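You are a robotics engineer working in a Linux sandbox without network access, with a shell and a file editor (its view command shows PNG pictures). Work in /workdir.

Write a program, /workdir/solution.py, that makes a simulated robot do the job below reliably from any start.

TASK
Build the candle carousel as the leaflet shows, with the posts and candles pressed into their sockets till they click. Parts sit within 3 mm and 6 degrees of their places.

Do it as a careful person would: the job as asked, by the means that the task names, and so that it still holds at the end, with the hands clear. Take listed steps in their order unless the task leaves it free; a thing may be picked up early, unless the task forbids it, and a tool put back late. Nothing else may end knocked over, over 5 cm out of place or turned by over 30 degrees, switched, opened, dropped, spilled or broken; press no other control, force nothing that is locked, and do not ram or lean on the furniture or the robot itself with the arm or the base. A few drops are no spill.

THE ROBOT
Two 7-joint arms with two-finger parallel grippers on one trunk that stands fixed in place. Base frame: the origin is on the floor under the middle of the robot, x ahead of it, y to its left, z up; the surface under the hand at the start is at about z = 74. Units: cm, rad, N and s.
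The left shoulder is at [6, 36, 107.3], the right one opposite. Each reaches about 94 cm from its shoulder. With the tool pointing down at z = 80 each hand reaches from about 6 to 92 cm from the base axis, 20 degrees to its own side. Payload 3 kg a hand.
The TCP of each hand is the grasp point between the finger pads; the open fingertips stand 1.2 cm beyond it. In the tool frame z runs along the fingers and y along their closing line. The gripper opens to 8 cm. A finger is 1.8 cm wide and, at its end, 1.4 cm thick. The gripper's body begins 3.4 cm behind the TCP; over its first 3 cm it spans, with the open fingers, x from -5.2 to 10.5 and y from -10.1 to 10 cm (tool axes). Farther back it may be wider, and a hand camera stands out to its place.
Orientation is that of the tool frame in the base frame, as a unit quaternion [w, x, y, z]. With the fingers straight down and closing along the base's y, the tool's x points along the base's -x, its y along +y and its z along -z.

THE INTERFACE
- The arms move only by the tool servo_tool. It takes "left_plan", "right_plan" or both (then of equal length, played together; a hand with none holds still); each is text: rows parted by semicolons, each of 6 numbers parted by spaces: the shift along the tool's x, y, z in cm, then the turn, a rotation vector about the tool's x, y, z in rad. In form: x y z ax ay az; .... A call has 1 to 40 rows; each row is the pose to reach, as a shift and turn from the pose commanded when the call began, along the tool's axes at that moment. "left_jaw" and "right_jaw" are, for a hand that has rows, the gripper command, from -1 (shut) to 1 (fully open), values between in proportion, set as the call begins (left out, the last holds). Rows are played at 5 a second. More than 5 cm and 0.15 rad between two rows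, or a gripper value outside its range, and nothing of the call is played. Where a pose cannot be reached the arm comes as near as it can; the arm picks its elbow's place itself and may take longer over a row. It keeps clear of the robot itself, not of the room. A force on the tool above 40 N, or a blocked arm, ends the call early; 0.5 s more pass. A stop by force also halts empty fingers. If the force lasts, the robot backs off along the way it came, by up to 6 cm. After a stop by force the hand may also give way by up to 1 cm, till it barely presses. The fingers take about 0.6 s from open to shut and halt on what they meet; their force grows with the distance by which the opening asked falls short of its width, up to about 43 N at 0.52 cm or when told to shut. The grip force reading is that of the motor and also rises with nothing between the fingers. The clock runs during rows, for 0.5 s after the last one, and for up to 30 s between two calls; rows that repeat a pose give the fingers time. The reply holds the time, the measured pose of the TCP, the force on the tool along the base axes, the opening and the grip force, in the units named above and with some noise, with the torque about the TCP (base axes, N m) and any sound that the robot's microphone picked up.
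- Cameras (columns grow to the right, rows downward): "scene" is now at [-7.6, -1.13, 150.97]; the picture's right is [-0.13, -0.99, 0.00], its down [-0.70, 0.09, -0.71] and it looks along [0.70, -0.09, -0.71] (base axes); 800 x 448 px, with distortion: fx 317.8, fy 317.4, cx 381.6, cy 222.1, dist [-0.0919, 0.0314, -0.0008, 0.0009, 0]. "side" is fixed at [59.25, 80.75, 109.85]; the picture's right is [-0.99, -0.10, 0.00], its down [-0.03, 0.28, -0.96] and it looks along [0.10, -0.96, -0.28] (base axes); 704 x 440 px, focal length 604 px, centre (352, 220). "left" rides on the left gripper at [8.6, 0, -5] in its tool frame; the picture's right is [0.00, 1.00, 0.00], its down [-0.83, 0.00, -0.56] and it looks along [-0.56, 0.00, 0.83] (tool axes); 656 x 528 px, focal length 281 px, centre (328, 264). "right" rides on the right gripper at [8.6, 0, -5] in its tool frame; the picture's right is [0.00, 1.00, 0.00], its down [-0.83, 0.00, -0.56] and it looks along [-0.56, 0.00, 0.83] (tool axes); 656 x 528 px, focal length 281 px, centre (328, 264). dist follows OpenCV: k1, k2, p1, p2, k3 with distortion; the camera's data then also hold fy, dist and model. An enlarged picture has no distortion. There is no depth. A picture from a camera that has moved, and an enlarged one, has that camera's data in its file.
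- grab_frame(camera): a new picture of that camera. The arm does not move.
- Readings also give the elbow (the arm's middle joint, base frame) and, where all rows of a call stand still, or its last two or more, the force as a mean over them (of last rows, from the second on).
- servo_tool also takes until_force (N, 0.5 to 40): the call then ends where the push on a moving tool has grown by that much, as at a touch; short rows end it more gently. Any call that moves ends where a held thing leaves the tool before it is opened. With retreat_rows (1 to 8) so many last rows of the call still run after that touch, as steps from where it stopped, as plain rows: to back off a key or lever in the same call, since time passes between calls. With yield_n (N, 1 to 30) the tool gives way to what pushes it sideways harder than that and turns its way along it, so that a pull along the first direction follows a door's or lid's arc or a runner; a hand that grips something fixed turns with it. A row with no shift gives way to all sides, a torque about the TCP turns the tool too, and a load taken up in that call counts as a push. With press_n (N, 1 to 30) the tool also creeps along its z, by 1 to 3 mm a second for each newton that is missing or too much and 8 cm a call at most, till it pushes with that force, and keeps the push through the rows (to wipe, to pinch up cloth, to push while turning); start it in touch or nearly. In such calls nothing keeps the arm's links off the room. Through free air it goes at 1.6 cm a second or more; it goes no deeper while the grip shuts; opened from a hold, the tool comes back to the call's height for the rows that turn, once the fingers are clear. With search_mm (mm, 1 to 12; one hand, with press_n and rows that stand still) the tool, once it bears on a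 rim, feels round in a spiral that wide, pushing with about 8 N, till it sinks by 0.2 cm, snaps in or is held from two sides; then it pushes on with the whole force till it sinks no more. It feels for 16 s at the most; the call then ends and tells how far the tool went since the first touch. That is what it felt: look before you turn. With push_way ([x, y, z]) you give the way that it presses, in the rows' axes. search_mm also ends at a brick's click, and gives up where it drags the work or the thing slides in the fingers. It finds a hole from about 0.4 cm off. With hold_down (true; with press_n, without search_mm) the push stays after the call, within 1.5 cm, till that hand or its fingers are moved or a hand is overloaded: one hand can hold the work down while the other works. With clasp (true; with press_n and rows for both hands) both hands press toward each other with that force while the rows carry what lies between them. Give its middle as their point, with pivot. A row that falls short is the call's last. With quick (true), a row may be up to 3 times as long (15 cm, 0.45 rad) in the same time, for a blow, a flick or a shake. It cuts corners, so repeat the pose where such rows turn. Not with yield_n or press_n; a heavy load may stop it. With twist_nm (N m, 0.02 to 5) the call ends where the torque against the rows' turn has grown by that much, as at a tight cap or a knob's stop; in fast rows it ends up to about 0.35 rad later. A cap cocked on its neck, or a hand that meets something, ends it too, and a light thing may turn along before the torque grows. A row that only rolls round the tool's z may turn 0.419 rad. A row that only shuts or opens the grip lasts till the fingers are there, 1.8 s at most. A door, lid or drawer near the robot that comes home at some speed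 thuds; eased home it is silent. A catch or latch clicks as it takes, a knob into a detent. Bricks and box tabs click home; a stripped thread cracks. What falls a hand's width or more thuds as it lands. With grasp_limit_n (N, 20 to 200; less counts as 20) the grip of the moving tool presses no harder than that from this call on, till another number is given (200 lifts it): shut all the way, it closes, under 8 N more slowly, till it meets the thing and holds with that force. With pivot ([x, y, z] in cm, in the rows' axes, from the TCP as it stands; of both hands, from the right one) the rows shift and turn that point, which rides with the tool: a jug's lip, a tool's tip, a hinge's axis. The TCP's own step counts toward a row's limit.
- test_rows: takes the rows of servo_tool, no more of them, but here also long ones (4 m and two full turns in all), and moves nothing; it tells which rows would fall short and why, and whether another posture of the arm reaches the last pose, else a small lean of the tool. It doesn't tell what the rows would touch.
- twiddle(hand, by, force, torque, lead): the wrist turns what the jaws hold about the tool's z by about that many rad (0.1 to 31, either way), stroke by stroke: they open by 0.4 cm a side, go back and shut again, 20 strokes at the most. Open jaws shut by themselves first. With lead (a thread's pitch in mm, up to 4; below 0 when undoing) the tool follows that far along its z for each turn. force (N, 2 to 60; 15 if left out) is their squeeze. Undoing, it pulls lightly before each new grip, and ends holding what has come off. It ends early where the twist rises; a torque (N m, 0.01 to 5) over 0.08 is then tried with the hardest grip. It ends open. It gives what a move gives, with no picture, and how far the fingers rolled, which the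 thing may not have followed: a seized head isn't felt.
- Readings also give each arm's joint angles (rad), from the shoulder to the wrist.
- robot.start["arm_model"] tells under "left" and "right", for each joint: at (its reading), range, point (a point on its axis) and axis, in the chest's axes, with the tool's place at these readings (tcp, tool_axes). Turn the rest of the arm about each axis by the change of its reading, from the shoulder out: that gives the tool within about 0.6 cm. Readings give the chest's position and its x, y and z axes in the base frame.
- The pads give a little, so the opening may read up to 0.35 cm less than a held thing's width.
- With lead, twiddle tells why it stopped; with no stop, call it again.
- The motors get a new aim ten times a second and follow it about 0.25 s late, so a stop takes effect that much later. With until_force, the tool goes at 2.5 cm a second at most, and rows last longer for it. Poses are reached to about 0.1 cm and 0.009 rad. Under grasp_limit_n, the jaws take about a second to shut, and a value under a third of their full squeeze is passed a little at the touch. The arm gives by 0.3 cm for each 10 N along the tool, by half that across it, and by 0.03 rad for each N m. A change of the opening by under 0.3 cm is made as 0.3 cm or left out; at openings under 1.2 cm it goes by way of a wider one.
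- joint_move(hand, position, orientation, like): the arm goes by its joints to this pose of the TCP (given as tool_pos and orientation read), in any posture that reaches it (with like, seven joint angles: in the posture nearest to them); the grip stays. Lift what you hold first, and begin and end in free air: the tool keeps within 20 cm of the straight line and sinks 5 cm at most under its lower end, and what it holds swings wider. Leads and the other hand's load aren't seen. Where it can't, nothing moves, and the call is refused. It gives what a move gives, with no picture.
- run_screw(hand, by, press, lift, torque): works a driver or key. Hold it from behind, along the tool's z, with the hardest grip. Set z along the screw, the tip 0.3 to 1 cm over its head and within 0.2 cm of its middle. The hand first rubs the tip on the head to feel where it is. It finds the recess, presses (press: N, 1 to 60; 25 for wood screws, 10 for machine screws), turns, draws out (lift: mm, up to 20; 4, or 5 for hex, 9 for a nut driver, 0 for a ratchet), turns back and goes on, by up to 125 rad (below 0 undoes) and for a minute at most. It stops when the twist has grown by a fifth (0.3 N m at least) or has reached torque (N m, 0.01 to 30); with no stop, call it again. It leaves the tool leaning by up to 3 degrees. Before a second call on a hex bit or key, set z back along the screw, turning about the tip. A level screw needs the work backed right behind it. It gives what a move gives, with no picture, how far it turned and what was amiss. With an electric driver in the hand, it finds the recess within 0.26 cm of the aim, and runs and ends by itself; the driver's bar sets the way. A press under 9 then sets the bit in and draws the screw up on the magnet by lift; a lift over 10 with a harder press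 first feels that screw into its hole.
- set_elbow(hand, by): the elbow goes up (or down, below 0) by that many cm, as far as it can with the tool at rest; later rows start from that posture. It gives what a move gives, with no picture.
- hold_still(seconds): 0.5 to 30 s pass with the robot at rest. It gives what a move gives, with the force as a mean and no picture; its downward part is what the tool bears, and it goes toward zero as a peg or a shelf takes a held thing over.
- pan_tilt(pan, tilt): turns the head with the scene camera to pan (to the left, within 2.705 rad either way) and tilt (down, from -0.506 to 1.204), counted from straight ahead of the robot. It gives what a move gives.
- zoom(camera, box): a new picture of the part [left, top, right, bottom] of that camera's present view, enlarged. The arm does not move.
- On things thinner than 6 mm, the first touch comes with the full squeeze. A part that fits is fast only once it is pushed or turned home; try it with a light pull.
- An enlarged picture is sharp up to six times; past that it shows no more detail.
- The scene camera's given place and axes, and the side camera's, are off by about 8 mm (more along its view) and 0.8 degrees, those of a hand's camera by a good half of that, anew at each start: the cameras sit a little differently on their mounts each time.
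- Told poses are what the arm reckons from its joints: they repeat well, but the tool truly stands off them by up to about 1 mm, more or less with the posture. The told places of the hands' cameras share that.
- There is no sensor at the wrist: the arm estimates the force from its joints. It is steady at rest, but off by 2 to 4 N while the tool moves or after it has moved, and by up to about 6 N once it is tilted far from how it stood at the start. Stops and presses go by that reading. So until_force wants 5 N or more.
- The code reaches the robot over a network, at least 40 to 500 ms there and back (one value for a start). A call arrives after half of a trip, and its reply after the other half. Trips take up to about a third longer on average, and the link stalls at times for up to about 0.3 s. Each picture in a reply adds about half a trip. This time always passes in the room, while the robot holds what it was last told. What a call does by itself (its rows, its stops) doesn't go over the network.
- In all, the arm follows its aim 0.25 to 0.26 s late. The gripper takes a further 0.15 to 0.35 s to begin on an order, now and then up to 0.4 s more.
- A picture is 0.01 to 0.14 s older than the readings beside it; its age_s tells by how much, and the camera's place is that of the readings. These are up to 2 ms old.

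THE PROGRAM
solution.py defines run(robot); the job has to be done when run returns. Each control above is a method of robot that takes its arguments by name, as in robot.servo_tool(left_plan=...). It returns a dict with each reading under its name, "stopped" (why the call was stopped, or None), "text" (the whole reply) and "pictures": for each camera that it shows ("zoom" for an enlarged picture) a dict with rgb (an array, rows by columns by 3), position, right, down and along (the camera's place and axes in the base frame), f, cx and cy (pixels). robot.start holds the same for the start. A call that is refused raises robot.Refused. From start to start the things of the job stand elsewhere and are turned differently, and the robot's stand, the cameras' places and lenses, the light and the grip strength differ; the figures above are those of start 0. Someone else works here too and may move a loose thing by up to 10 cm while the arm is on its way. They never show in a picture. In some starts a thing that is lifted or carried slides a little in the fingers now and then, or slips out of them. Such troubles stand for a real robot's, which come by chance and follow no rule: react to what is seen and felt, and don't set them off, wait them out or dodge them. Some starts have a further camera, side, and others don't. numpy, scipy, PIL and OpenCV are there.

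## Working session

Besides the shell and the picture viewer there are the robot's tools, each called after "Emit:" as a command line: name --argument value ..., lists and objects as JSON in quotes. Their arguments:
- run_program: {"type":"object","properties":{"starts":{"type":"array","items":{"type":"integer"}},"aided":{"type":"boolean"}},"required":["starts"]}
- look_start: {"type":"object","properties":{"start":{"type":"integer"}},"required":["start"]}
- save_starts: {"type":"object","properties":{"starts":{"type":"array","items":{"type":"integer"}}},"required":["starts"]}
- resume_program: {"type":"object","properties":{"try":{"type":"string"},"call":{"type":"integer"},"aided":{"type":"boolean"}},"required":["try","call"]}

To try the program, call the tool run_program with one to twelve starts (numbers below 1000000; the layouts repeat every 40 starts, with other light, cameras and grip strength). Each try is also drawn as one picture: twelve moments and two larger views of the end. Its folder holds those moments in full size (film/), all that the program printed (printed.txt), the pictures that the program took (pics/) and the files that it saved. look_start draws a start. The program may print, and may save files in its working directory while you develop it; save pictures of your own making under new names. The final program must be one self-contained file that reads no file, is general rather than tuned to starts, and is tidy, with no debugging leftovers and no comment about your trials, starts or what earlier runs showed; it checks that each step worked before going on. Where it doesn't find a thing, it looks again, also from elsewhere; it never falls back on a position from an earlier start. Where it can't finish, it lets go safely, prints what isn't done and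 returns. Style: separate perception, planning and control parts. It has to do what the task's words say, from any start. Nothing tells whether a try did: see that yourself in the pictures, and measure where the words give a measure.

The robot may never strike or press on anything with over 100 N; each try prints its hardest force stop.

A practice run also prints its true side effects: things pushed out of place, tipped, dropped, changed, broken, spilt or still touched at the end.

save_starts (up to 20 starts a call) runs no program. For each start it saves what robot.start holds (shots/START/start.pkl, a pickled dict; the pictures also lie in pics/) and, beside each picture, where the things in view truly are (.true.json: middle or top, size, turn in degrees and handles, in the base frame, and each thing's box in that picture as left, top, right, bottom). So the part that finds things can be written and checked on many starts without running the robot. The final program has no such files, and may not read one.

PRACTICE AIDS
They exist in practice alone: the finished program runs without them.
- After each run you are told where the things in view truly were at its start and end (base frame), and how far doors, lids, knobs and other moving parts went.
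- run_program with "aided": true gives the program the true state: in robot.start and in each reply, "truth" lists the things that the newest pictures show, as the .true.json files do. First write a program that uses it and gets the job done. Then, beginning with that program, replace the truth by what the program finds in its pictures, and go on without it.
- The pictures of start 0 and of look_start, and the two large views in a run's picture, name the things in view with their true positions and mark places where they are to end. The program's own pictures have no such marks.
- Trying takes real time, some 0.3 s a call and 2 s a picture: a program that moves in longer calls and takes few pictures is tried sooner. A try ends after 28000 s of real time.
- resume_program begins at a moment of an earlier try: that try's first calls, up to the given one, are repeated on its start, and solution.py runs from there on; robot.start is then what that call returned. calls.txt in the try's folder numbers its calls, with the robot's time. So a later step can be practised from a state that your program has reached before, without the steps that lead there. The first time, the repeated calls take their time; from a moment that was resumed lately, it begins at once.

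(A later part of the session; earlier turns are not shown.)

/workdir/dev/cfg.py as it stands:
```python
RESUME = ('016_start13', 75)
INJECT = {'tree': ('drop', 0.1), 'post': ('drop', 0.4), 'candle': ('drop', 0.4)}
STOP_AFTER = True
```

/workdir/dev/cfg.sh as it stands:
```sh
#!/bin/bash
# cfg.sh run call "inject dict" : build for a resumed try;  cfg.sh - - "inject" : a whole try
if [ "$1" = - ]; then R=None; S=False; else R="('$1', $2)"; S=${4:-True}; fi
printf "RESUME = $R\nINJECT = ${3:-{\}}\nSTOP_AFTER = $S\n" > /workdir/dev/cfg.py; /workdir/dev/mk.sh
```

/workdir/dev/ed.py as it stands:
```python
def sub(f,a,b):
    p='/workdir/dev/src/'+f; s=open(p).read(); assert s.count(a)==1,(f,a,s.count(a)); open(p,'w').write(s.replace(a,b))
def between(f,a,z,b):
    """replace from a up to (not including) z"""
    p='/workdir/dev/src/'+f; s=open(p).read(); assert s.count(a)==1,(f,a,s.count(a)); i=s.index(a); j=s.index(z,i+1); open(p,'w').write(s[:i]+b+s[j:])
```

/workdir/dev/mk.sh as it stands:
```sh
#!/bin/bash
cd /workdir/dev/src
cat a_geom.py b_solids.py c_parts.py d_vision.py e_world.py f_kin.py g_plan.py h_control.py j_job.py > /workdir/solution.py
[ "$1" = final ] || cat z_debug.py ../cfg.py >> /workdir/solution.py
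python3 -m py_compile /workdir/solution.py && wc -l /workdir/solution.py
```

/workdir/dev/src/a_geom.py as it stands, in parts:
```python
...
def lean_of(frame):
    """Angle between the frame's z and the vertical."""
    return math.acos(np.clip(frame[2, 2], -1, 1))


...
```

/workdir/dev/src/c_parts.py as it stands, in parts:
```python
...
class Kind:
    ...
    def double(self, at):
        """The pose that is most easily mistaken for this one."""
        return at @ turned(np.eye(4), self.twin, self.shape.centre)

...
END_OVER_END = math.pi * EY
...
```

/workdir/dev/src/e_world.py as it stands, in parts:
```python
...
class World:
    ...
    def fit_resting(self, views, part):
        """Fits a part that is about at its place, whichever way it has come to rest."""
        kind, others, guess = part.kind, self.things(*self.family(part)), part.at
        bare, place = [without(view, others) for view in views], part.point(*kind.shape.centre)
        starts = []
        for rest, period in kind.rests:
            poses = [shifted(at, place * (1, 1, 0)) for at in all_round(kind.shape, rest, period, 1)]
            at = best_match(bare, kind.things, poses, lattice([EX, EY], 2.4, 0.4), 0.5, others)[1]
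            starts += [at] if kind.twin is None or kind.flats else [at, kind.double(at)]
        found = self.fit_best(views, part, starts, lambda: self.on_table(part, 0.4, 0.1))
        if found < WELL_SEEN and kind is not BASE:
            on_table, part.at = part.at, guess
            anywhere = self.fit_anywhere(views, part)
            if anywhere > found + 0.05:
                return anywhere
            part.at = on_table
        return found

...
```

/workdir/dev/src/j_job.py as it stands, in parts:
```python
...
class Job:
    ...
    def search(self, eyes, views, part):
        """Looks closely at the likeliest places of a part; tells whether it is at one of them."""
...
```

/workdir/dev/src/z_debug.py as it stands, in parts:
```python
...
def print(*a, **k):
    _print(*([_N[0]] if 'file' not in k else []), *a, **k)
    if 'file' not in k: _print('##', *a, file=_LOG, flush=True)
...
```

```bash
cd /workdir; cat > dev/br.sh <<'E'
#!/bin/bash
# br.sh run from to : a brief log between two calls
awk -v a=$2 -v b=$3 '/^[0-9]+ t=/{n=$1} n>=a&&n<=b' /workdir/runs/$1/log.txt | grep -v -E 'zoom|grab_|STATE' | sed -E 's/the force on the tool changed.*/…/; s/ moves .*//; s/ q=.*//; s/ t=[0-9.]+//; s/servo //; s/\{[^}]*\} //; s/^ +/ /; s/ n=[0-9]+ +/ /' | awk '/^ TRUE/{printf " |%s",$0; next} {printf "\n%s",$0}' | cut -c1-${W:-170}; echo
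E
chmod +x dev/br.sh; dev/br.sh 017_start13 88 135
```

```text
88 left set_gap<travel<deliver p=[73.41, 21.5, 86.04] F=[-0.9, -0.1, -0.4] gap=0.0
## INJECT drop tree [73.4 21.5 85. ] gap 0.0
## the tree slipped out of the fingers
89 left back_off<take_stock p=[73.34, 21.56, 91.06] F=[-0.6, -0.5, -1.5] gap=0.0
90 left travel<take_stock p=[63.02, 18.01, 106.07] F=[-1.6, -1.4, -1.3] gap=8.0
91 right travel<take_stock p=[62.96, -17.94, 106.01] F=[0.1, 0.3, 1.2] gap=8.0
 FIT take_stock [('base', 0.88, [64.92, -2.14, 75.86], 146.3, 0.2)] | TRUE base [64.9, -2.1, 75.8] -34.0 0 [74.0, 77.6]
 FIT take_stock [('crossbar', 0.95, [70.15, -50.28, 74.6], -0.2, 0.0)] | TRUE crossbar [70.1, -50.0, 74.6] 180.0 0 [74.0, 75.2]
 FIT take_stock [('tree', 0.84, [75.41, 11.91, 77.04], -3.4, 0.0)] | TRUE tree [75.4, 11.9, 77.1] 121.0 0 [74.0, 80.2]
 FIT fit_resting [('tree', 0.96, [71.82, 14.06, 75.4], -70.0, 104.6)] | TRUE tree [71.5, 14.1, 75.4] -156.0 104 [72.7, 78.1]
 FIT fit_resting [('tree', 0.96, [71.79, 14.09, 75.42], -70.0, 104.6)] | TRUE tree [71.5, 14.1, 75.4] -156.0 104 [72.7, 78.1]
 FIT fit_resting [('tree', 0.17, [71.23, 13.46, 77.09], -0.0, 0.0)] | TRUE tree [71.5, 14.1, 75.4] -156.0 104 [72.7, 78.1]
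 FIT fit_resting [('tree', 0.17, [71.33, 13.39, 77.1], 0.0, 0.0)] | TRUE tree [71.5, 14.1, 75.4] -156.0 104 [72.7, 78.1]
96 left travel<take_hold<pick p=[70.88, 16.38, 82.86] F=[-2.2, -2.4, -2.4] gap=3.49
 FIT refresh [('tree', 0.89, [71.47, 14.17, 75.46], -70.7, 104.6)] | TRUE tree [71.5, 14.1, 75.4] -156.0 104 [72.7, 78.1]
98 left take_hold<pick<fetch p=[70.64, 16.51, 81.94] F=[-1.7, 0.3, -2.1] gap=3.49
99 left take_hold<pick<fetch p=[70.65, 16.44, 76.89] F=[-2.1, 0.2, -1.1] gap=3.49
100 left set_gap<grasp<take_hold p=[70.64, 16.42, 76.87] F=[-2.2, 0.4, -1.0] gap=1.82
101 left pick<fetch p=[70.64, 16.42, 78.17] F=[-1.3, 2.3, -2.6] gap=1.82
102 left travel<hand_over<forward p=[70.66, 16.54, 99.43] F=[-0.2, -0.8, -0.7] gap=1.82
103 left travel<hand_over<forward p=[64.0, 1.85, 99.5] F=[-1.2, 2.6, 0.0] gap=1.82
104 right travel<hand_over<forward p=[64.07, -12.14, 106.8] F=[-1.0, -0.3, -3.3] gap=4.0
 FIT fit_closely [('tree', 0.78, [64.06, -1.24, 100.32], -89.6, 58.9)] | TRUE tree [64.1, -1.1, 100.2] 172.0 59 [96.9, 103.5]
 FIT fit_closely [('tree', 0.78, [64.05, -1.26, 100.34], -89.6, 58.9)] | TRUE tree [64.1, -1.1, 100.2] 172.0 59 [96.9, 103.5]
107 right hand_over<forward p=[64.12, -6.37, 103.43] F=[-1.4, 0.6, -2.0] gap=4.0
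 FIT fit_closely [('tree', 0.84, [64.13, -1.2, 100.27], -89.5, 59.0)] | TRUE tree [64.1, -1.1, 100.2] 172.0 59 [96.9, 103.5]
 FIT fit_closely [('tree', 0.84, [64.12, -1.2, 100.27], -89.5, 59.0)] | TRUE tree [64.1, -1.1, 100.2] 172.0 59 [96.9, 103.5]
110 right hand_over<forward p=[64.18, -4.23, 102.16] F=[-0.9, 0.7, -3.2] gap=4.0
111 right hand_over<forward p=[64.21, -2.11, 100.82] F=[-1.2, -1.5, -3.1] gap=4.0
112 right set_gap<grasp<hand_over p=[64.22, -2.12, 100.81] F=[-1.1, -1.5, -3.1] gap=2.34
113 left set_gap<release<hand_over p=[64.02, 1.83, 99.48] F=[-0.2, 0.8, -0.5] gap=3.46
114 left hand_over<forward p=[64.02, 12.18, 105.42] F=[-1.4, -0.8, -0.8] gap=3.46
115 left rest<hand_over<forward p=[59.99, 46.0, 103.96] F=[-1.1, -0.9, -2.6] gap=3.46
116 left watch<attend<deliver p=[57.2, 15.35, 97.02] F=[-1.4, 0.1, -2.7] gap=8.0
 FIT check_base [('base', 0.9, [64.93, -2.16, 75.88], 146.3, 0.2)] | TRUE base [64.9, -2.1, 75.8] -34.0 0 [74.0, 77.6]
118 right travel<deliver<forward p=[62.89, -5.23, 100.8] F=[-1.1, -0.9, 1.2] gap=2.34
119 right travel<deliver<forward p=[62.98, -5.18, 84.57] F=[-0.8, -0.2, 2.2] gap=2.34
 FIT fit_held [('tree', 0.85, [62.96, -5.35, 83.46], -33.2, 0.3)] | TRUE tree [63.0, -5.3, 83.4] -139.0 0 [80.3, 86.5]
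 FIT fit_held [('tree', 0.85, [62.96, -5.36, 83.46], -33.2, 0.3)] | TRUE tree [63.0, -5.3, 83.4] -139.0 0 [80.3, 86.5]
 FIT fit_held [('tree', 0.22, [62.72, -5.71, 83.28], -32.1, 36.1)] | TRUE tree [63.0, -5.3, 83.4] -139.0 0 [80.3, 86.5]
 FIT fit_held [('tree', 0.27, [62.49, -5.95, 83.6], -33.3, 38.0)] | TRUE tree [63.0, -5.3, 83.4] -139.0 0 [80.3, 86.5]
122 right line_up<deliver<forward p=[62.97, -5.04, 82.64] F=[1.5, 0.1, 2.2] gap=2.34
 FIT line_up [('tree', 0.83, [62.96, -5.23, 81.57], -33.2, 0.3), ('turntable', 0.89, [64.94, -2.19, 78.07], 146.5, 0.0)] | TRUE tree [62.9, -5.1, 81.5] -139.0 0 [78.4, 84
125 right line_up<deliver<forward p=[62.98, -5.03, 82.51] F=[1.0, -0.9, 0.8] gap=2.34
126 right deliver<forward p=[62.99, -5.04, 82.14] F=[1.0, 0.4, 2.2] gap=2.34
127 right centre<deliver<forward p=[62.9, -5.14, 82.15] F=[2.2, 1.9, 1.5] gap=2.34
128 right centre<deliver<forward p=[62.89, -5.14, 82.14] F=[2.2, 1.8, 1.5] gap=2.34
129 right centre<deliver<forward p=[62.87, -5.05, 82.14] F=[0.7, 0.5, 0.9] gap=2.34
130 right centre<deliver<forward p=[62.98, -5.04, 82.12] F=[0.7, -0.2, 1.1] gap=2.34
 CENTRE tree [0.07 0.06] 4 [0.06 0.06]
131 right lower<<genexpr><insert p=[62.97, -5.14, 81.57] F=[0.0, -1.1, 0.7] gap=2.34
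 TEXT ["stopped in row 7 (right hand): …
 LOWER tree [0.07 0.06 0.7  0.29 0.  ] [ 0.05 -0.03  0.15  0.39 -0.  ]
132 right set_gap<release<withdraw p=[62.98, -5.04, 81.57] F=[0.2, -1.3, -0.3] gap=3.94
133 right withdraw<insert<deliver p=[63.02, -5.0, 87.55] F=[0.5, 1.7, -0.5] gap=3.94
 FIT check_seated [('tree', 0.85, [62.99, -5.29, 80.36], -32.4, 0.1), ('turntable', 0.86, [64.96, -2.2, 78.04], 147.3, 0.1)] | TRUE tree [63.0, -5.2, 80.3] -139.0 0 [77.2
 SEATED tree [0.03 0.05 0.   0.  ] False
```

View /workdir/runs/017_start13/film.png

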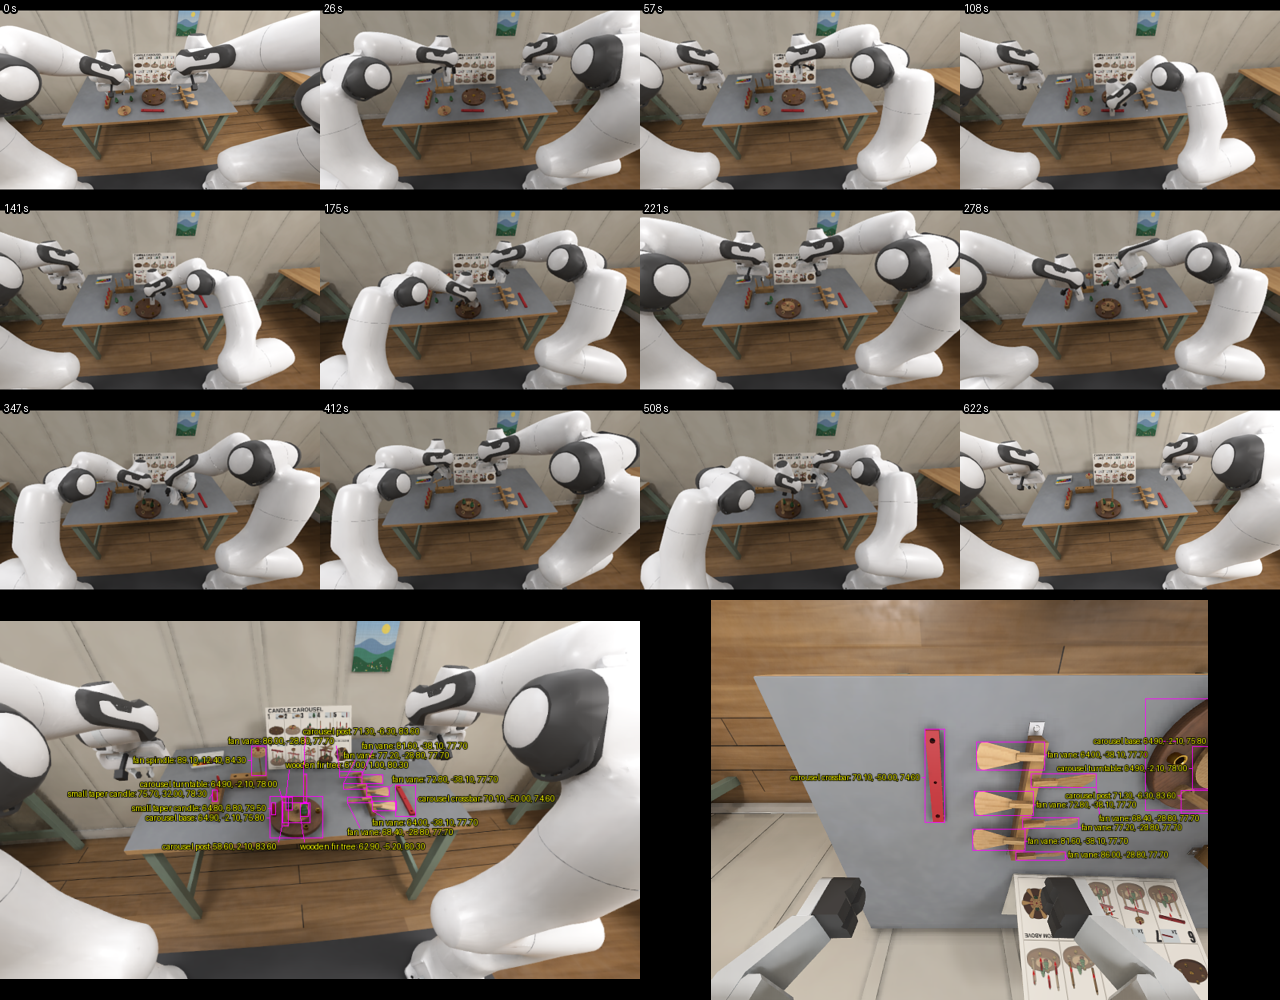

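```bash
cd /workdir; grep -E 'CENTRE|LOWER' runs/017_start13/log.txt; dev/br.sh 017_start13 175 200 | cut -c1-150;  dev/br.sh 017_start13 264 280 | cut -c1-150
```

```text
   CENTRE tree [0.07 0.06] 4 [0.06 0.06]
   LOWER tree [0.07 0.06 0.7  0.29 0.  ] [ 0.05 -0.03  0.15  0.39 -0.  ]
   CENTRE tree [-0.01 -0.02] 0 [-0.01 -0.02]
   LOWER tree [-0.01 -0.02  0.8   0.22  0.  ] [ 0.06 -0.03 -0.13  0.3   0.  ]
   CENTRE post [-0.01  0.03] 0 [-0.01  0.03]
   LOWER post [-0.01  0.03  1.67  0.17  0.  ] [0.04 0.01 0.07 0.17 0.  ]
   CENTRE post [ 0.01 -0.02] 0 [ 0.01 -0.02]
   LOWER post [ 0.01 -0.01  1.68  0.29  0.  ] [ 0.02 -0.04  0.08  0.29  0.  ]
   CENTRE candle [-0.03 -0.02] 0 [-0.03 -0.02]
   LOWER candle [-0.03 -0.01  1.65  0.22  0.  ] [ 0.02 -0.01  0.17  0.22  0.  ]

175 left set_gap<travel<deliver p=[81.83, 9.11, 106.13] F=[-1.8, 0.3, -1.1] gap=0.0
## INJECT drop post [ 81.8   9.1 101.3] gap 0.0
## the post slipped out of the fingers
176 left back_off<take_stock p=[81.82, 9.08, 111.18] F=[-1.7, 3.6, -3.0] gap=0.0
177 left travel<take_stock p=[62.97, 17.91, 111.16] F=[-0.4, -0.1, -1.6] gap=0.0
178 left travel<take_stock p=[63.04, 17.94, 105.89] F=[-0.1, -1.6, -0.1] gap=8.0
179 right travel<take_stock p=[62.99, -17.99, 105.98] F=[1.2, 1.1, 0.6] gap=8.0
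 FIT take_stock [('base', 0.87, [64.94, -2.15, 75.85], 146.3, 0.2)] | TRUE base [64.9, -2.1, 75.8] -34.0 0 [74.0, 77.6]
 FIT take_stock [('crossbar', 0.95, [70.16, -50.31, 74.59], -0.1, 0.0)] | TRUE crossbar [70.1, -50.0, 74.6] 180.0 0 [74.0, 75.2]
 FIT fit_resting [('post', 0.97, [76.7, 16.85, 74.71], 123.8, 90.0)] | TRUE post [76.7, 16.8, 74.7] 34.0 90 [73.7, 75.7]
 FIT fit_resting [('post', 0.98, [76.68, 16.85, 74.72], 123.8, 90.0)] | TRUE post [76.7, 16.8, 74.7] 34.0 90 [73.7, 75.7]
 FIT fit_resting [('post', 0.65, [76.82, 16.69, 74.69], 123.7, 90.0)] | TRUE post [76.7, 16.8, 74.7] 34.0 90 [73.7, 75.7]
 FIT fit_resting [('post', 0.65, [76.8, 16.7, 74.7], 123.7, 90.0)] | TRUE post [76.7, 16.8, 74.7] 34.0 90 [73.7, 75.7]
 FIT fit_resting [('post', 0.03, [74.09, 14.81, 81.62], -0.0, 0.0)] | TRUE post [76.7, 16.8, 74.7] 34.0 90 [73.7, 75.7]
 FIT fit_resting [('post', 0.03, [74.11, 14.83, 81.62], 0.0, 0.0)] | TRUE post [76.7, 16.8, 74.7] 34.0 90 [73.7, 75.7]
 FIT fit_resting [('post', 0.02, [74.2, 14.56, 81.18], 90.0, 180.0)] | TRUE post [76.7, 16.8, 74.7] 34.0 90 [73.7, 75.7]
 FIT fit_resting [('post', 0.02, [74.15, 14.56, 81.18], 90.0, 180.0)] | TRUE post [76.7, 16.8, 74.7] 34.0 90 [73.7, 75.7]
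184 left travel<take_hold<pick p=[77.82, 15.07, 105.97] F=[-1.3, -1.0, -0.9] gap=8.0
185 left travel<take_hold<pick p=[77.88, 15.09, 81.52] F=[-1.6, -0.9, -2.8] gap=2.91
 FIT refresh [('post', 0.98, [76.72, 16.8, 74.76], 123.8, 90.0)] | TRUE post [76.7, 16.8, 74.7] 34.0 90 [73.7, 75.7]
187 left take_hold<pick<fetch p=[77.89, 15.08, 80.54] F=[-2.7, -0.7, -2.8] gap=2.91
188 left take_hold<pick<fetch p=[77.93, 15.02, 75.58] F=[-2.2, -1.3, -0.8] gap=2.91
189 left set_gap<grasp<take_hold p=[77.93, 15.02, 75.57] F=[-2.2, -1.3, -0.9] gap=1.25
190 left pick<fetch p=[77.93, 15.03, 76.84] F=[-0.6, -0.8, -2.1] gap=1.25
191 left travel<hand_over<forward p=[77.87, 15.03, 97.33] F=[-2.2, 0.5, -2.3] gap=1.25
192 left travel<hand_over<forward p=[63.63, 2.16, 97.37] F=[-1.1, 1.7, 0.1] gap=1.25
193 right travel<hand_over<forward p=[63.01, -17.98, 109.2] F=[-0.5, 0.9, -1.5] gap=8.0
194 right travel<hand_over<forward p=[64.45, -12.32, 109.22] F=[-1.7, -0.3, -3.1] gap=2.88
 FIT fit_closely [('post', 0.96, [63.97, 0.26, 98.76], -88.2, 33.7)] | TRUE post [63.9, 0.2, 98.7] -128.0 34 [91.9, 105.6]
 FIT fit_closely [('post', 0.96, [63.97, 0.24, 98.76], -88.2, 33.7)] | TRUE post [63.9, 0.2, 98.7] -128.0 34 [91.9, 105.6]
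 FIT fit_closely [('post', 0.72, [63.86, 0.4, 98.25], -66.8, 146.1)] | TRUE post [63.9, 0.2, 98.7] -128.0 34 [91.9, 105.6]
 FIT fit_closely [('post', 0.72, [63.85, 0.34, 98.27], -66.7, 146.1)] | TRUE post [63.9, 0.2, 98.7] -128.0 34 [91.9, 105.6]
197 right hand_over<forward p=[64.59, -6.54, 105.45] F=[-2.2, 0.7, -2.8] gap=2.88
 FIT fit_closely [('post', 0.95, [63.98, 0.23, 98.78], -88.2, 33.6)] | TRUE post [63.9, 0.2, 98.7] -128.0 34 [91.9, 105.6]
 FIT fit_closely [('post', 0.95, [63.98, 0.22, 98.78], -88.2, 33.7)] | TRUE post [63.9, 0.2, 98.7] -128.0 34 [91.9, 105.6]
200 right hand_over<forward p=[64.58, -4.42, 104.12] F=[-0.8, -0.8, -1.9] gap=2.88


264 left set_gap<travel<deliver p=[68.09, 21.83, 84.96] F=[-0.4, 0.0, -1.9] gap=0.0
## INJECT drop candle [68.1 21.9 83.9] gap 0.0
## the candle slipped out of the fingers
265 left back_off<take_stock p=[68.07, 21.86, 89.92] F=[-2.1, -1.4, -2.6] gap=0.0
266 right travel<take_stock p=[63.0, -17.98, 106.03] F=[-0.6, 1.8, -1.2] gap=8.0
267 left travel<take_stock p=[63.03, 17.98, 106.04] F=[-0.8, -2.1, -1.8] gap=8.0
 FIT take_stock [('base', 0.87, [64.93, -2.1, 75.86], 146.2, 0.2)] | TRUE base [64.9, -2.1, 75.8] -34.0 0 [74.0, 77.6]
 FIT take_stock [('crossbar', 0.95, [70.15, -50.29, 74.57], -0.1, 0.0)] | TRUE crossbar [70.1, -50.0, 74.6] 180.0 0 [74.0, 75.2]
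 FIT fit_resting [('candle', 0.35, [68.75, 23.77, 74.57], -107.2, 90.0)] | TRUE candle [68.2, 21.7, 77.5] 58.0 0 [74.0, 81.0]
 FIT fit_resting [('candle', 0.36, [68.75, 23.82, 74.57], -107.2, 90.0)] | TRUE candle [68.2, 21.7, 77.5] 58.0 0 [74.0, 81.0]
 FIT fit_resting [('candle', 0.38, [69.1, 24.96, 74.58], -107.3, 90.0)] | TRUE candle [68.2, 21.7, 77.5] 58.0 0 [74.0, 81.0]
 FIT fit_resting [('candle', 0.38, [69.1, 24.95, 74.59], -107.3, 90.0)] | TRUE candle [68.2, 21.7, 77.5] 58.0 0 [74.0, 81.0]
 FIT fit_resting [('candle', 0.98, [68.23, 21.75, 77.86], -0.0, 0.0)] | TRUE candle [68.2, 21.7, 77.5] 58.0 0 [74.0, 81.0]
 FIT fit_resting [('candle', 0.98, [68.22, 21.76, 77.87], 0.0, 0.0)] | TRUE candle [68.2, 21.7, 77.5] 58.0 0 [74.0, 81.0]
 FIT fit_resting [('candle', 0.9, [68.04, 21.72, 76.86], 5.6, 180.0)] | TRUE candle [68.2, 21.7, 77.5] 58.0 0 [74.0, 81.0]
 FIT fit_resting [('candle', 0.89, [68.06, 21.73, 76.83], 32.6, 180.0)] | TRUE candle [68.2, 21.7, 77.5] 58.0 0 [74.0, 81.0]
272 right watch<attend<fetch p=[60.79, -9.18, 101.1] F=[0.0, -2.4, 3.8] gap=8.0
273 left travel<take_hold<pick p=[68.23, 21.75, 84.88] F=[-1.3, 0.8, -1.2] gap=2.62
 FIT refresh [('candle', 0.98, [68.19, 21.77, 77.93], 0.0, 0.0)] | TRUE candle [68.2, 21.7, 77.5] 58.0 0 [74.0, 81.0]
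275 left take_hold<pick<fetch p=[68.24, 21.74, 84.0] F=[-1.4, 0.3, -2.4] gap=2.62
276 left take_hold<pick<fetch p=[68.18, 21.78, 78.97] F=[-0.3, -1.3, -1.0] gap=2.62
277 left set_gap<grasp<take_hold p=[68.18, 21.78, 78.96] F=[-0.3, -1.2, -1.2] gap=1.12
278 left pick<fetch p=[68.15, 21.82, 80.27] F=[-0.9, -2.8, -3.8] gap=1.12
 FIT check_base [('base', 0.85, [64.96, -2.19, 75.86], 146.3, 0.2)] | TRUE base [64.9, -2.1, 75.8] -34.0 0 [74.0, 77.6]
280 left travel<deliver<forward p=[68.14, 21.83, 84.97] F=[-1.3, -0.8, -2.2] gap=1.12
```

```bash
cd /workdir/dev; python3 - <<'E'
from ed import *
sub('e_world.py','''            starts += [at] if kind.twin is None or kind.flats else [at, kind.double(at)]
''','''            either_way = kind.twin is END_OVER_END and lean_of(at) > 1
            starts += [at, kind.double(at)] if either_way else [at]
''')
E
cd ..; dev/cfg.sh 016_start13 282 "{'crossbar': ('drop', 0.3), 'spindle': ('drop', 0.3), 'vane': ('drop', 0.4)}"
```

```text
2597 /workdir/solution.py
```

Emit:
resume_program --try "016_start13" --call 282 --aided true

```text
start 13: the program ran to its end; ended at 771 s after 105 calls; force stops 0; side effects: none; picture: runs/018_start13/film.png
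truly, at the start (base frame, cm): carousel base middle [78.2, -7.9, 75.8], turned -83.0 degrees; carousel turntable middle [64.2, 17.4, 75.5], turned -71.0 degrees; wooden fir tree middle [74.5, 24.5, 77.1], turned 87.0 degrees; wooden fir tree middle [75.4, 11.9, 77.1], turned 121.0 degrees; carousel crossbar middle [61.8, -5.4, 74.6], turned -97.0 degrees; fan spindle middle [89.1, 12.4, 84.3], turned -90.0 degrees; fan vane middle [64.0, -38.1, 77.7], turned -90.0 degrees; fan vane middle [68.4, -28.8, 77.7], turned 90.0 degrees; fan vane middle [72.8, -38.1, 77.7], turned -90.0 degrees; fan vane middle [77.2, -28.8, 77.7], turned 90.0 degrees; fan vane middle [81.6, -38.1, 77.7], turned -90.0 degrees; fan vane middle [86.0, -28.8, 77.7], turned 90.0 degrees; carousel post middle [89.0, 24.7, 82.4], turned 90.0 degrees; carousel post middle [89.0, 19.3, 82.4], turned 90.0 degrees; small taper candle middle [70.2, 32.0, 78.3], turned 90.0 degrees; small taper candle middle [75.7, 32.0, 78.3], turned 90.0 degrees
truly, at the end (base frame, cm): carousel base middle [65.3, -2.1, 75.8], turned -35.0 degrees; carousel turntable middle [65.3, -2.1, 78.0], turned -35.0 degrees; wooden fir tree middle [63.2, -5.1, 80.3], turned -95.0 degrees; wooden fir tree middle [67.4, 0.9, 80.3], turned 58.0 degrees; carousel crossbar middle [65.3, -2.0, 90.1], turned 145.0 degrees; fan spindle middle [86.5, -1.1, 77.1], turned 97.0 degrees; fan vane middle [64.0, -38.1, 77.7], turned -90.0 degrees; fan vane middle [68.4, -28.8, 77.7], turned 90.0 degrees; fan vane middle [72.8, -38.1, 77.7], turned -90.0 degrees; fan vane middle [77.2, -28.8, 77.7], turned 90.0 degrees; fan vane middle [81.6, -38.1, 77.7], turned -90.0 degrees; fan vane middle [86.0, -28.8, 77.7], turned 90.0 degrees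; carousel post middle [59.0, 2.3, 83.6], turned 70.0 degrees; carousel post middle [71.5, -6.4, 83.6], turned 86.0 degrees; small taper candle middle [65.3, 6.8, 79.5], turned 40.0 degrees; small taper candle middle [57.0, -5.2, 79.5], turned 101.0 degrees
295 INJECT drop crossbar [ 68.7 -35.7  94.7] gap 0.0
295 the crossbar slipped out of the fingers
350 INJECT drop spindle [ 85.6  10.4 101.1] gap 0.0
350 the spindle slipped out of the fingers
357 neither hand can take the spindle to its place
361 neither hand can take the spindle to its place
365 neither hand can take the spindle to its place
369 neither hand can take the spindle to its place
373 neither hand can take the spindle to its place
377 neither hand can take the spindle to its place
381 neither hand can take the spindle to its place
385 neither hand can take the spindle to its place
387 Not done: 1 x spindle, 6 x vane
387 calls 387 real 259 cpu 51
```

```bash
cd /workdir; dev/br.sh 018_start13 295 322 | grep -v -E 'take_stock \[' | cut -c1-150;  dev/br.sh 018_start13 354 357 | cut -c1-150; ls runs/018_start13/fit_35*jpg; python3 -c "
import cv2,numpy as np,glob
a=[cv2.imread(f) for f in ('runs/018_start13/fit_355.jpg','runs/018_start13/fit_357.jpg')]
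cv2.imwrite('view/a.png',np.vstack(a))"
```

```text
295 right set_gap<travel<deliver p=[68.65, -35.68, 95.5] F=[0.7, 0.4, 0.5] gap=0.0
## INJECT drop crossbar [ 68.7 -35.7  94.7] gap 0.0
## the crossbar slipped out of the fingers
296 right back_off<take_stock p=[68.58, -35.64, 100.46] F=[-0.3, 0.2, 0.2] gap=0.0
297 left travel<take_stock p=[63.03, 17.99, 106.01] F=[-1.5, -0.8, -3.1] gap=8.0
298 right travel<take_stock p=[62.89, -18.02, 105.98] F=[0.7, -1.2, 0.4] gap=8.0
 FIT fit_resting [('crossbar', 0.02, [74.87, -37.44, 75.1], -65.3, 90.0)] | TRUE crossbar [71.9, -35.8, 79.2] 171.0 3 [78.5, 80.0]
 FIT fit_resting [('crossbar', 0.01, [74.79, -37.47, 75.1], -65.1, 90.0)] | TRUE crossbar [71.9, -35.8, 79.2] 171.0 3 [78.5, 80.0]
 FIT fit_resting [('crossbar', 0.21, [73.22, -37.3, 74.6], 5.8, 0.0)] | TRUE crossbar [71.9, -35.8, 79.2] 171.0 3 [78.5, 80.0]
 FIT fit_resting [('crossbar', 0.2, [73.23, -37.31, 74.6], 5.9, 0.0)] | TRUE crossbar [71.9, -35.8, 79.2] 171.0 3 [78.5, 80.0]
 FIT fit_closely [('crossbar', 0.48, [74.0, -36.61, 78.89], 171.2, 3.1)] | TRUE crossbar [71.9, -35.8, 79.2] 171.0 3 [78.5, 80.0]
 FIT fit_closely [('crossbar', 0.49, [73.96, -36.57, 78.94], 171.2, 3.1)] | TRUE crossbar [71.9, -35.8, 79.2] 171.0 3 [78.5, 80.0]
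 FIT fit_closely [('crossbar', 0.22, [74.17, -36.66, 77.89], 161.6, 98.8)] | TRUE crossbar [71.9, -35.8, 79.2] 171.0 3 [78.5, 80.0]
 FIT fit_closely [('crossbar', 0.22, [74.22, -36.71, 77.87], 161.8, 98.9)] | TRUE crossbar [71.9, -35.8, 79.2] 171.0 3 [78.5, 80.0]
 FIT fit_resting [('crossbar', 0.07, [74.1, -38.94, 75.09], -38.7, 90.0)] | TRUE crossbar [71.9, -35.8, 79.2] 171.0 3 [78.5, 80.0]
 FIT fit_resting [('crossbar', 0.07, [73.93, -38.94, 75.09], -38.5, 90.0)] | TRUE crossbar [71.9, -35.8, 79.2] 171.0 3 [78.5, 80.0]
 FIT fit_resting [('crossbar', 0.23, [73.5, -38.07, 74.6], 172.1, 0.0)] | TRUE crossbar [71.9, -35.8, 79.2] 171.0 3 [78.5, 80.0]
 FIT fit_resting [('crossbar', 0.21, [73.33, -38.07, 74.61], 171.9, 0.0)] | TRUE crossbar [71.9, -35.8, 79.2] 171.0 3 [78.5, 80.0]
 FIT fit_closely [('crossbar', 0.32, [75.72, -36.47, 79.35], -7.0, 68.0)] | TRUE crossbar [71.9, -35.8, 79.2] 171.0 3 [78.5, 80.0]
 FIT fit_closely [('crossbar', 0.33, [75.98, -36.75, 79.12], -7.8, 62.8)] | TRUE crossbar [71.9, -35.8, 79.2] 171.0 3 [78.5, 80.0]
 FIT fit_closely [('crossbar', 0.36, [76.35, -36.97, 78.95], -9.0, 3.2)] | TRUE crossbar [71.9, -35.8, 79.2] 171.0 3 [78.5, 80.0]
 FIT fit_closely [('crossbar', 0.36, [76.28, -37.14, 78.82], -9.0, 3.0)] | TRUE crossbar [71.9, -35.8, 79.2] 171.0 3 [78.5, 80.0]
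 FIT fit_resting [('crossbar', 0.04, [74.43, -36.44, 75.1], -65.8, 90.0)] | TRUE crossbar [71.9, -35.8, 79.2] 171.0 3 [78.5, 80.0]
 FIT fit_resting [('crossbar', 0.01, [74.51, -36.68, 75.1], -65.8, 90.0)] | TRUE crossbar [71.9, -35.8, 79.2] 171.0 3 [78.5, 80.0]
 FIT fit_resting [('crossbar', 0.22, [73.03, -36.02, 74.6], 12.2, 0.0)] | TRUE crossbar [71.9, -35.8, 79.2] 171.0 3 [78.5, 80.0]
 FIT fit_resting [('crossbar', 0.24, [73.03, -36.05, 74.59], 12.6, 0.0)] | TRUE crossbar [71.9, -35.8, 79.2] 171.0 3 [78.5, 80.0]
 FIT fit_closely [('crossbar', 0.38, [73.9, -36.34, 78.92], 173.6, 121.1)] | TRUE crossbar [71.9, -35.8, 79.2] 171.0 3 [78.5, 80.0]
 FIT fit_closely [('crossbar', 0.48, [73.91, -36.18, 79.26], 170.4, 121.1)] | TRUE crossbar [71.9, -35.8, 79.2] 171.0 3 [78.5, 80.0]
 FIT fit_closely [('crossbar', 0.49, [73.93, -36.56, 78.92], 171.1, 3.1)] | TRUE crossbar [71.9, -35.8, 79.2] 171.0 3 [78.5, 80.0]
 FIT fit_closely [('crossbar', 0.49, [73.89, -36.56, 78.94], 171.2, 3.1)] | TRUE crossbar [71.9, -35.8, 79.2] 171.0 3 [78.5, 80.0]
 FIT fit_resting [('crossbar', 0.05, [76.53, -39.73, 75.11], -27.1, 90.0)] | TRUE crossbar [71.9, -35.8, 79.2] 171.0 3 [78.5, 80.0]
 FIT fit_resting [('crossbar', 0.08, [76.5, -39.79, 75.11], -27.6, 90.0)] | TRUE crossbar [71.9, -35.8, 79.2] 171.0 3 [78.5, 80.0]
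 FIT fit_resting [('crossbar', 0.16, [76.86, -38.46, 74.59], 172.2, 0.0)] | TRUE crossbar [71.9, -35.8, 79.2] 171.0 3 [78.5, 80.0]
 FIT fit_resting [('crossbar', 0.17, [76.74, -38.43, 74.59], 172.2, 0.0)] | TRUE crossbar [71.9, -35.8, 79.2] 171.0 3 [78.5, 80.0]
 FIT fit_closely [('crossbar', 0.29, [74.08, -36.91, 77.45], -144.1, 112.4)] | TRUE crossbar [71.9, -35.8, 79.2] 171.0 3 [78.5, 80.0]
 FIT fit_closely [('crossbar', 0.27, [74.15, -36.96, 77.35], -140.3, 118.1)] | TRUE crossbar [71.9, -35.8, 79.2] 171.0 3 [78.5, 80.0]
 FIT fit_closely [('crossbar', 0.24, [73.81, -36.78, 77.65], -179.0, 21.5)] | TRUE crossbar [71.9, -35.8, 79.2] 171.0 3 [78.5, 80.0]
 FIT fit_closely [('crossbar', 0.54, [73.36, -36.6, 78.86], 171.2, 2.9)] | TRUE crossbar [71.9, -35.8, 79.2] 171.0 3 [78.5, 80.0]
309 left travel<take_stock p=[67.98, 18.99, 105.98] F=[-0.5, -1.2, -2.5] gap=8.0
310 right travel<take_stock p=[68.0, -19.04, 106.07] F=[-0.7, 0.6, 2.3] gap=8.0
 FIT fit_resting [('crossbar', 0.36, [71.63, -44.18, 75.1], 175.7, 90.0)] | TRUE crossbar [71.9, -35.8, 79.2] 171.0 3 [78.5, 80.0]
 FIT fit_resting [('crossbar', 0.44, [71.56, -44.38, 75.1], 172.5, 90.0)] | TRUE crossbar [71.9, -35.8, 79.2] 171.0 3 [78.5, 80.0]
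 FIT fit_resting [('crossbar', 0.4, [71.44, -45.11, 74.61], 172.4, 0.0)] | TRUE crossbar [71.9, -35.8, 79.2] 171.0 3 [78.5, 80.0]
 FIT fit_resting [('crossbar', 0.4, [71.47, -45.03, 74.62], 172.3, 0.0)] | TRUE crossbar [71.9, -35.8, 79.2] 171.0 3 [78.5, 80.0]
 FIT fit_closely [('crossbar', 0.83, [71.96, -35.94, 79.03], 171.4, 3.6)] | TRUE crossbar [71.9, -35.8, 79.2] 171.0 3 [78.5, 80.0]
 FIT fit_closely [('crossbar', 0.85, [71.86, -35.98, 78.95], 171.4, 3.6)] | TRUE crossbar [71.9, -35.8, 79.2] 171.0 3 [78.5, 80.0]
 FIT fit_closely [('crossbar', 0.47, [71.95, -36.05, 78.76], 175.3, 64.5)] | TRUE crossbar [71.9, -35.8, 79.2] 171.0 3 [78.5, 80.0]
 FIT fit_closely [('crossbar', 0.51, [71.95, -36.27, 78.63], 175.5, 64.3)] | TRUE crossbar [71.9, -35.8, 79.2] 171.0 3 [78.5, 80.0]
315 left watch<attend<fetch p=[78.25, 19.29, 105.38] F=[-0.8, 1.6, -2.2] gap=8.0
316 right travel<take_hold<pick p=[71.87, -35.98, 85.74] F=[1.1, -0.7, 1.0] gap=3.68
 FIT refresh [('crossbar', 0.96, [71.86, -35.92, 79.16], 171.4, 3.1)] | TRUE crossbar [71.9, -35.8, 79.2] 171.0 3 [78.5, 80.0]
318 right take_hold<pick<fetch p=[71.87, -35.96, 85.03] F=[-1.4, -0.4, 0.7] gap=3.68
319 right take_hold<pick<fetch p=[71.88, -35.93, 80.04] F=[0.4, -0.1, 0.1] gap=3.68
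320 right set_gap<grasp<take_hold p=[71.88, -35.94, 80.03] F=[0.4, 0.0, 0.1] gap=2.18
321 right pick<fetch p=[71.87, -36.06, 81.63] F=[1.5, -0.8, -1.4] gap=2.18
 FIT check_base [('base', 0.86, [65.36, -2.07, 75.88], 145.2, 0.2)] | TRUE base [65.3, -2.1, 75.8] -35.0 0 [74.0, 77.6]


 FIT take_stock [('base', 0.85, [65.31, -2.11, 75.85], 145.2, 0.2)] | TRUE base [65.3, -2.1, 75.8] -35.0 0 [74.0, 77.6]
 FIT fit_resting [('spindle', 0.47, [86.81, -0.66, 75.96], 2.8, 79.0)] | TRUE spindle [86.5, -1.1, 77.1] 97.0 90 [73.5, 80.7]
 FIT fit_resting [('spindle', 0.47, [86.81, -0.66, 75.96], 2.8, 79.0)] | TRUE spindle [86.5, -1.1, 77.1] 97.0 90 [73.5, 80.7]
 FIT fit_closely [('spindle', 0.98, [86.53, -1.1, 77.21], -8.5, 90.0)] | TRUE spindle [86.5, -1.1, 77.1] 97.0 90 [73.5, 80.7]
 FIT fit_closely [('spindle', 0.98, [86.49, -1.09, 77.23], -8.5, 90.0)] | TRUE spindle [86.5, -1.1, 77.1] 97.0 90 [73.5, 80.7]
## neither hand can take the spindle to its place

runs/018_start13/fit_355.jpg
runs/018_start13/fit_357.jpg
```

View /workdir/view/a.png

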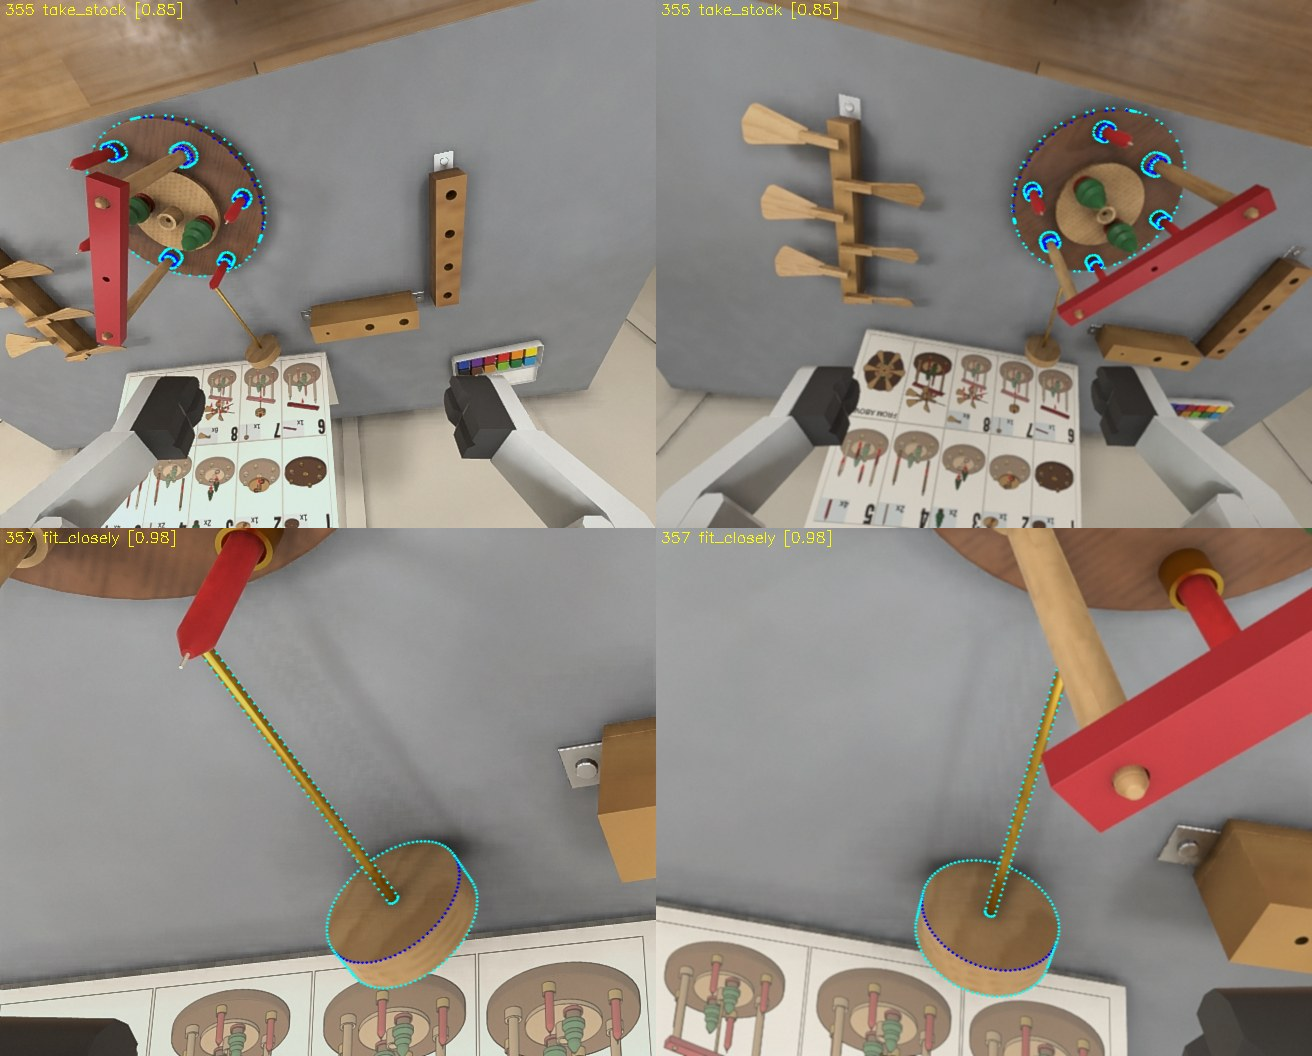

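```bash
cd /workdir; python3 - <<'E'
import re,glob,numpy as np,collections
D=collections.defaultdict(list)
for f in sorted(glob.glob('runs/01[56]_*/log.txt')):
    L=open(f).read().split('\n')
    for i,l in enumerate(L):
        if 'FIT fit_held' in l and 'zoom' in L[i-1]:
            k=re.search(r"\('(\w+)', ([\d.]+)",l); m=np.array(re.search(r'array\(\[(.*?)\]',l).group(1).split(','),float)
            D[k.group(1)].append((f[5:16],float(k.group(2)),*m))
for k,v in D.items():
    a=np.array([x[1:] for x in v]); print(k,len(a),'minsupport',a[:,0].min(),'sd',a[:,1:].std(0).round(2),'max',np.abs(a[:,1:]).max(0).round(2))
E
cat > dev/br.sh <<'E'
#!/bin/bash
# br.sh run from to : a brief log between two calls (of a run of fits only the best is shown)
python3 - "$@" <<'P'
import sys,re,os
run,a,b=sys.argv[1],int(sys.argv[2]),int(sys.argv[3]); n=0; best=None; W=int(os.environ.get('W',150))
L=open(f'/workdir/runs/{run}/log.txt').read().split('\n')
for i,l in enumerate(L+['0 t=']):
    m=re.match(r'(\d+) t=',l)
    if 'TRUE' in l or 'STATE' in l: continue
    if 'FIT' in l:
        if a<=n<=b and 'FIT take_stock' not in l and 'check_base' not in l:
            s=float(re.search(r"', ([\d.]+)",l).group(1)); t=re.sub(r' moves .*','',l).strip()+(' |'+re.sub(r' \[[\d., ]+\]$','',L[i+1].strip()[4:]) if 'TRUE' in L[i+1] else '')
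            if not best or s>=best[0]: best=(s,t)
        continue
    if best: print('  ',re.sub(r"[(),'\[\]]",'',best[1])[:W]); best=None
    if m: n=int(m.group(1))
    if a<=n<=b and 'zoom' not in l and 'grab_' not in l:
        for x,y in ((r'the force on the tool changed.*','…'),(r' q=.*',''),(r' t=[0-9.]+',''),('servo ',''),(r'\{[^}]*\} ',''),('^ +',' '),(r' n=\d+ +',' '),(r' F=\[.*?\]','' if not os.environ.get('F') else r'\g<0>'),(', ',' ')): l=re.sub(x,y,l)
        print(l[:W])
P
E
```

```text
turntable 8 minsupport 0.85 sd [0.07 0.04 0.03 0.18 0.21 3.91] max [0.15 0.08 0.11 0.26 0.43 7.9 ]
tree 16 minsupport 0.76 sd [0.07 0.03 0.05 0.26 0.18 0.28] max [0.12 0.07 0.13 0.67 0.46 0.8 ]
post 16 minsupport 0.89 sd [0.09 0.03 0.05 0.04 0.39 0.33] max [0.3  0.07 0.16 0.09 0.8  0.72]
candle 29 minsupport 0.89 sd [0.07 0.04 0.05 0.14 0.34 0.51] max [0.17 0.1  0.14 0.24 1.77 0.89]
crossbar 7 minsupport 0.82 sd [0.08 0.06 0.02 0.13 0.12 0.19] max [0.14 0.1  0.04 0.33 0.22 0.37]
spindle 7 minsupport 0.92 sd [0.03 0.02 0.04 0.26 0.19 0.2 ] max [0.11 0.06 0.08 0.76 0.32 0.39]
vane 41 minsupport 0.87 sd [0.13 0.06 0.05 0.96 1.27 0.22] max [0.38 0.16 0.22 2.17 2.93 0.71]
```

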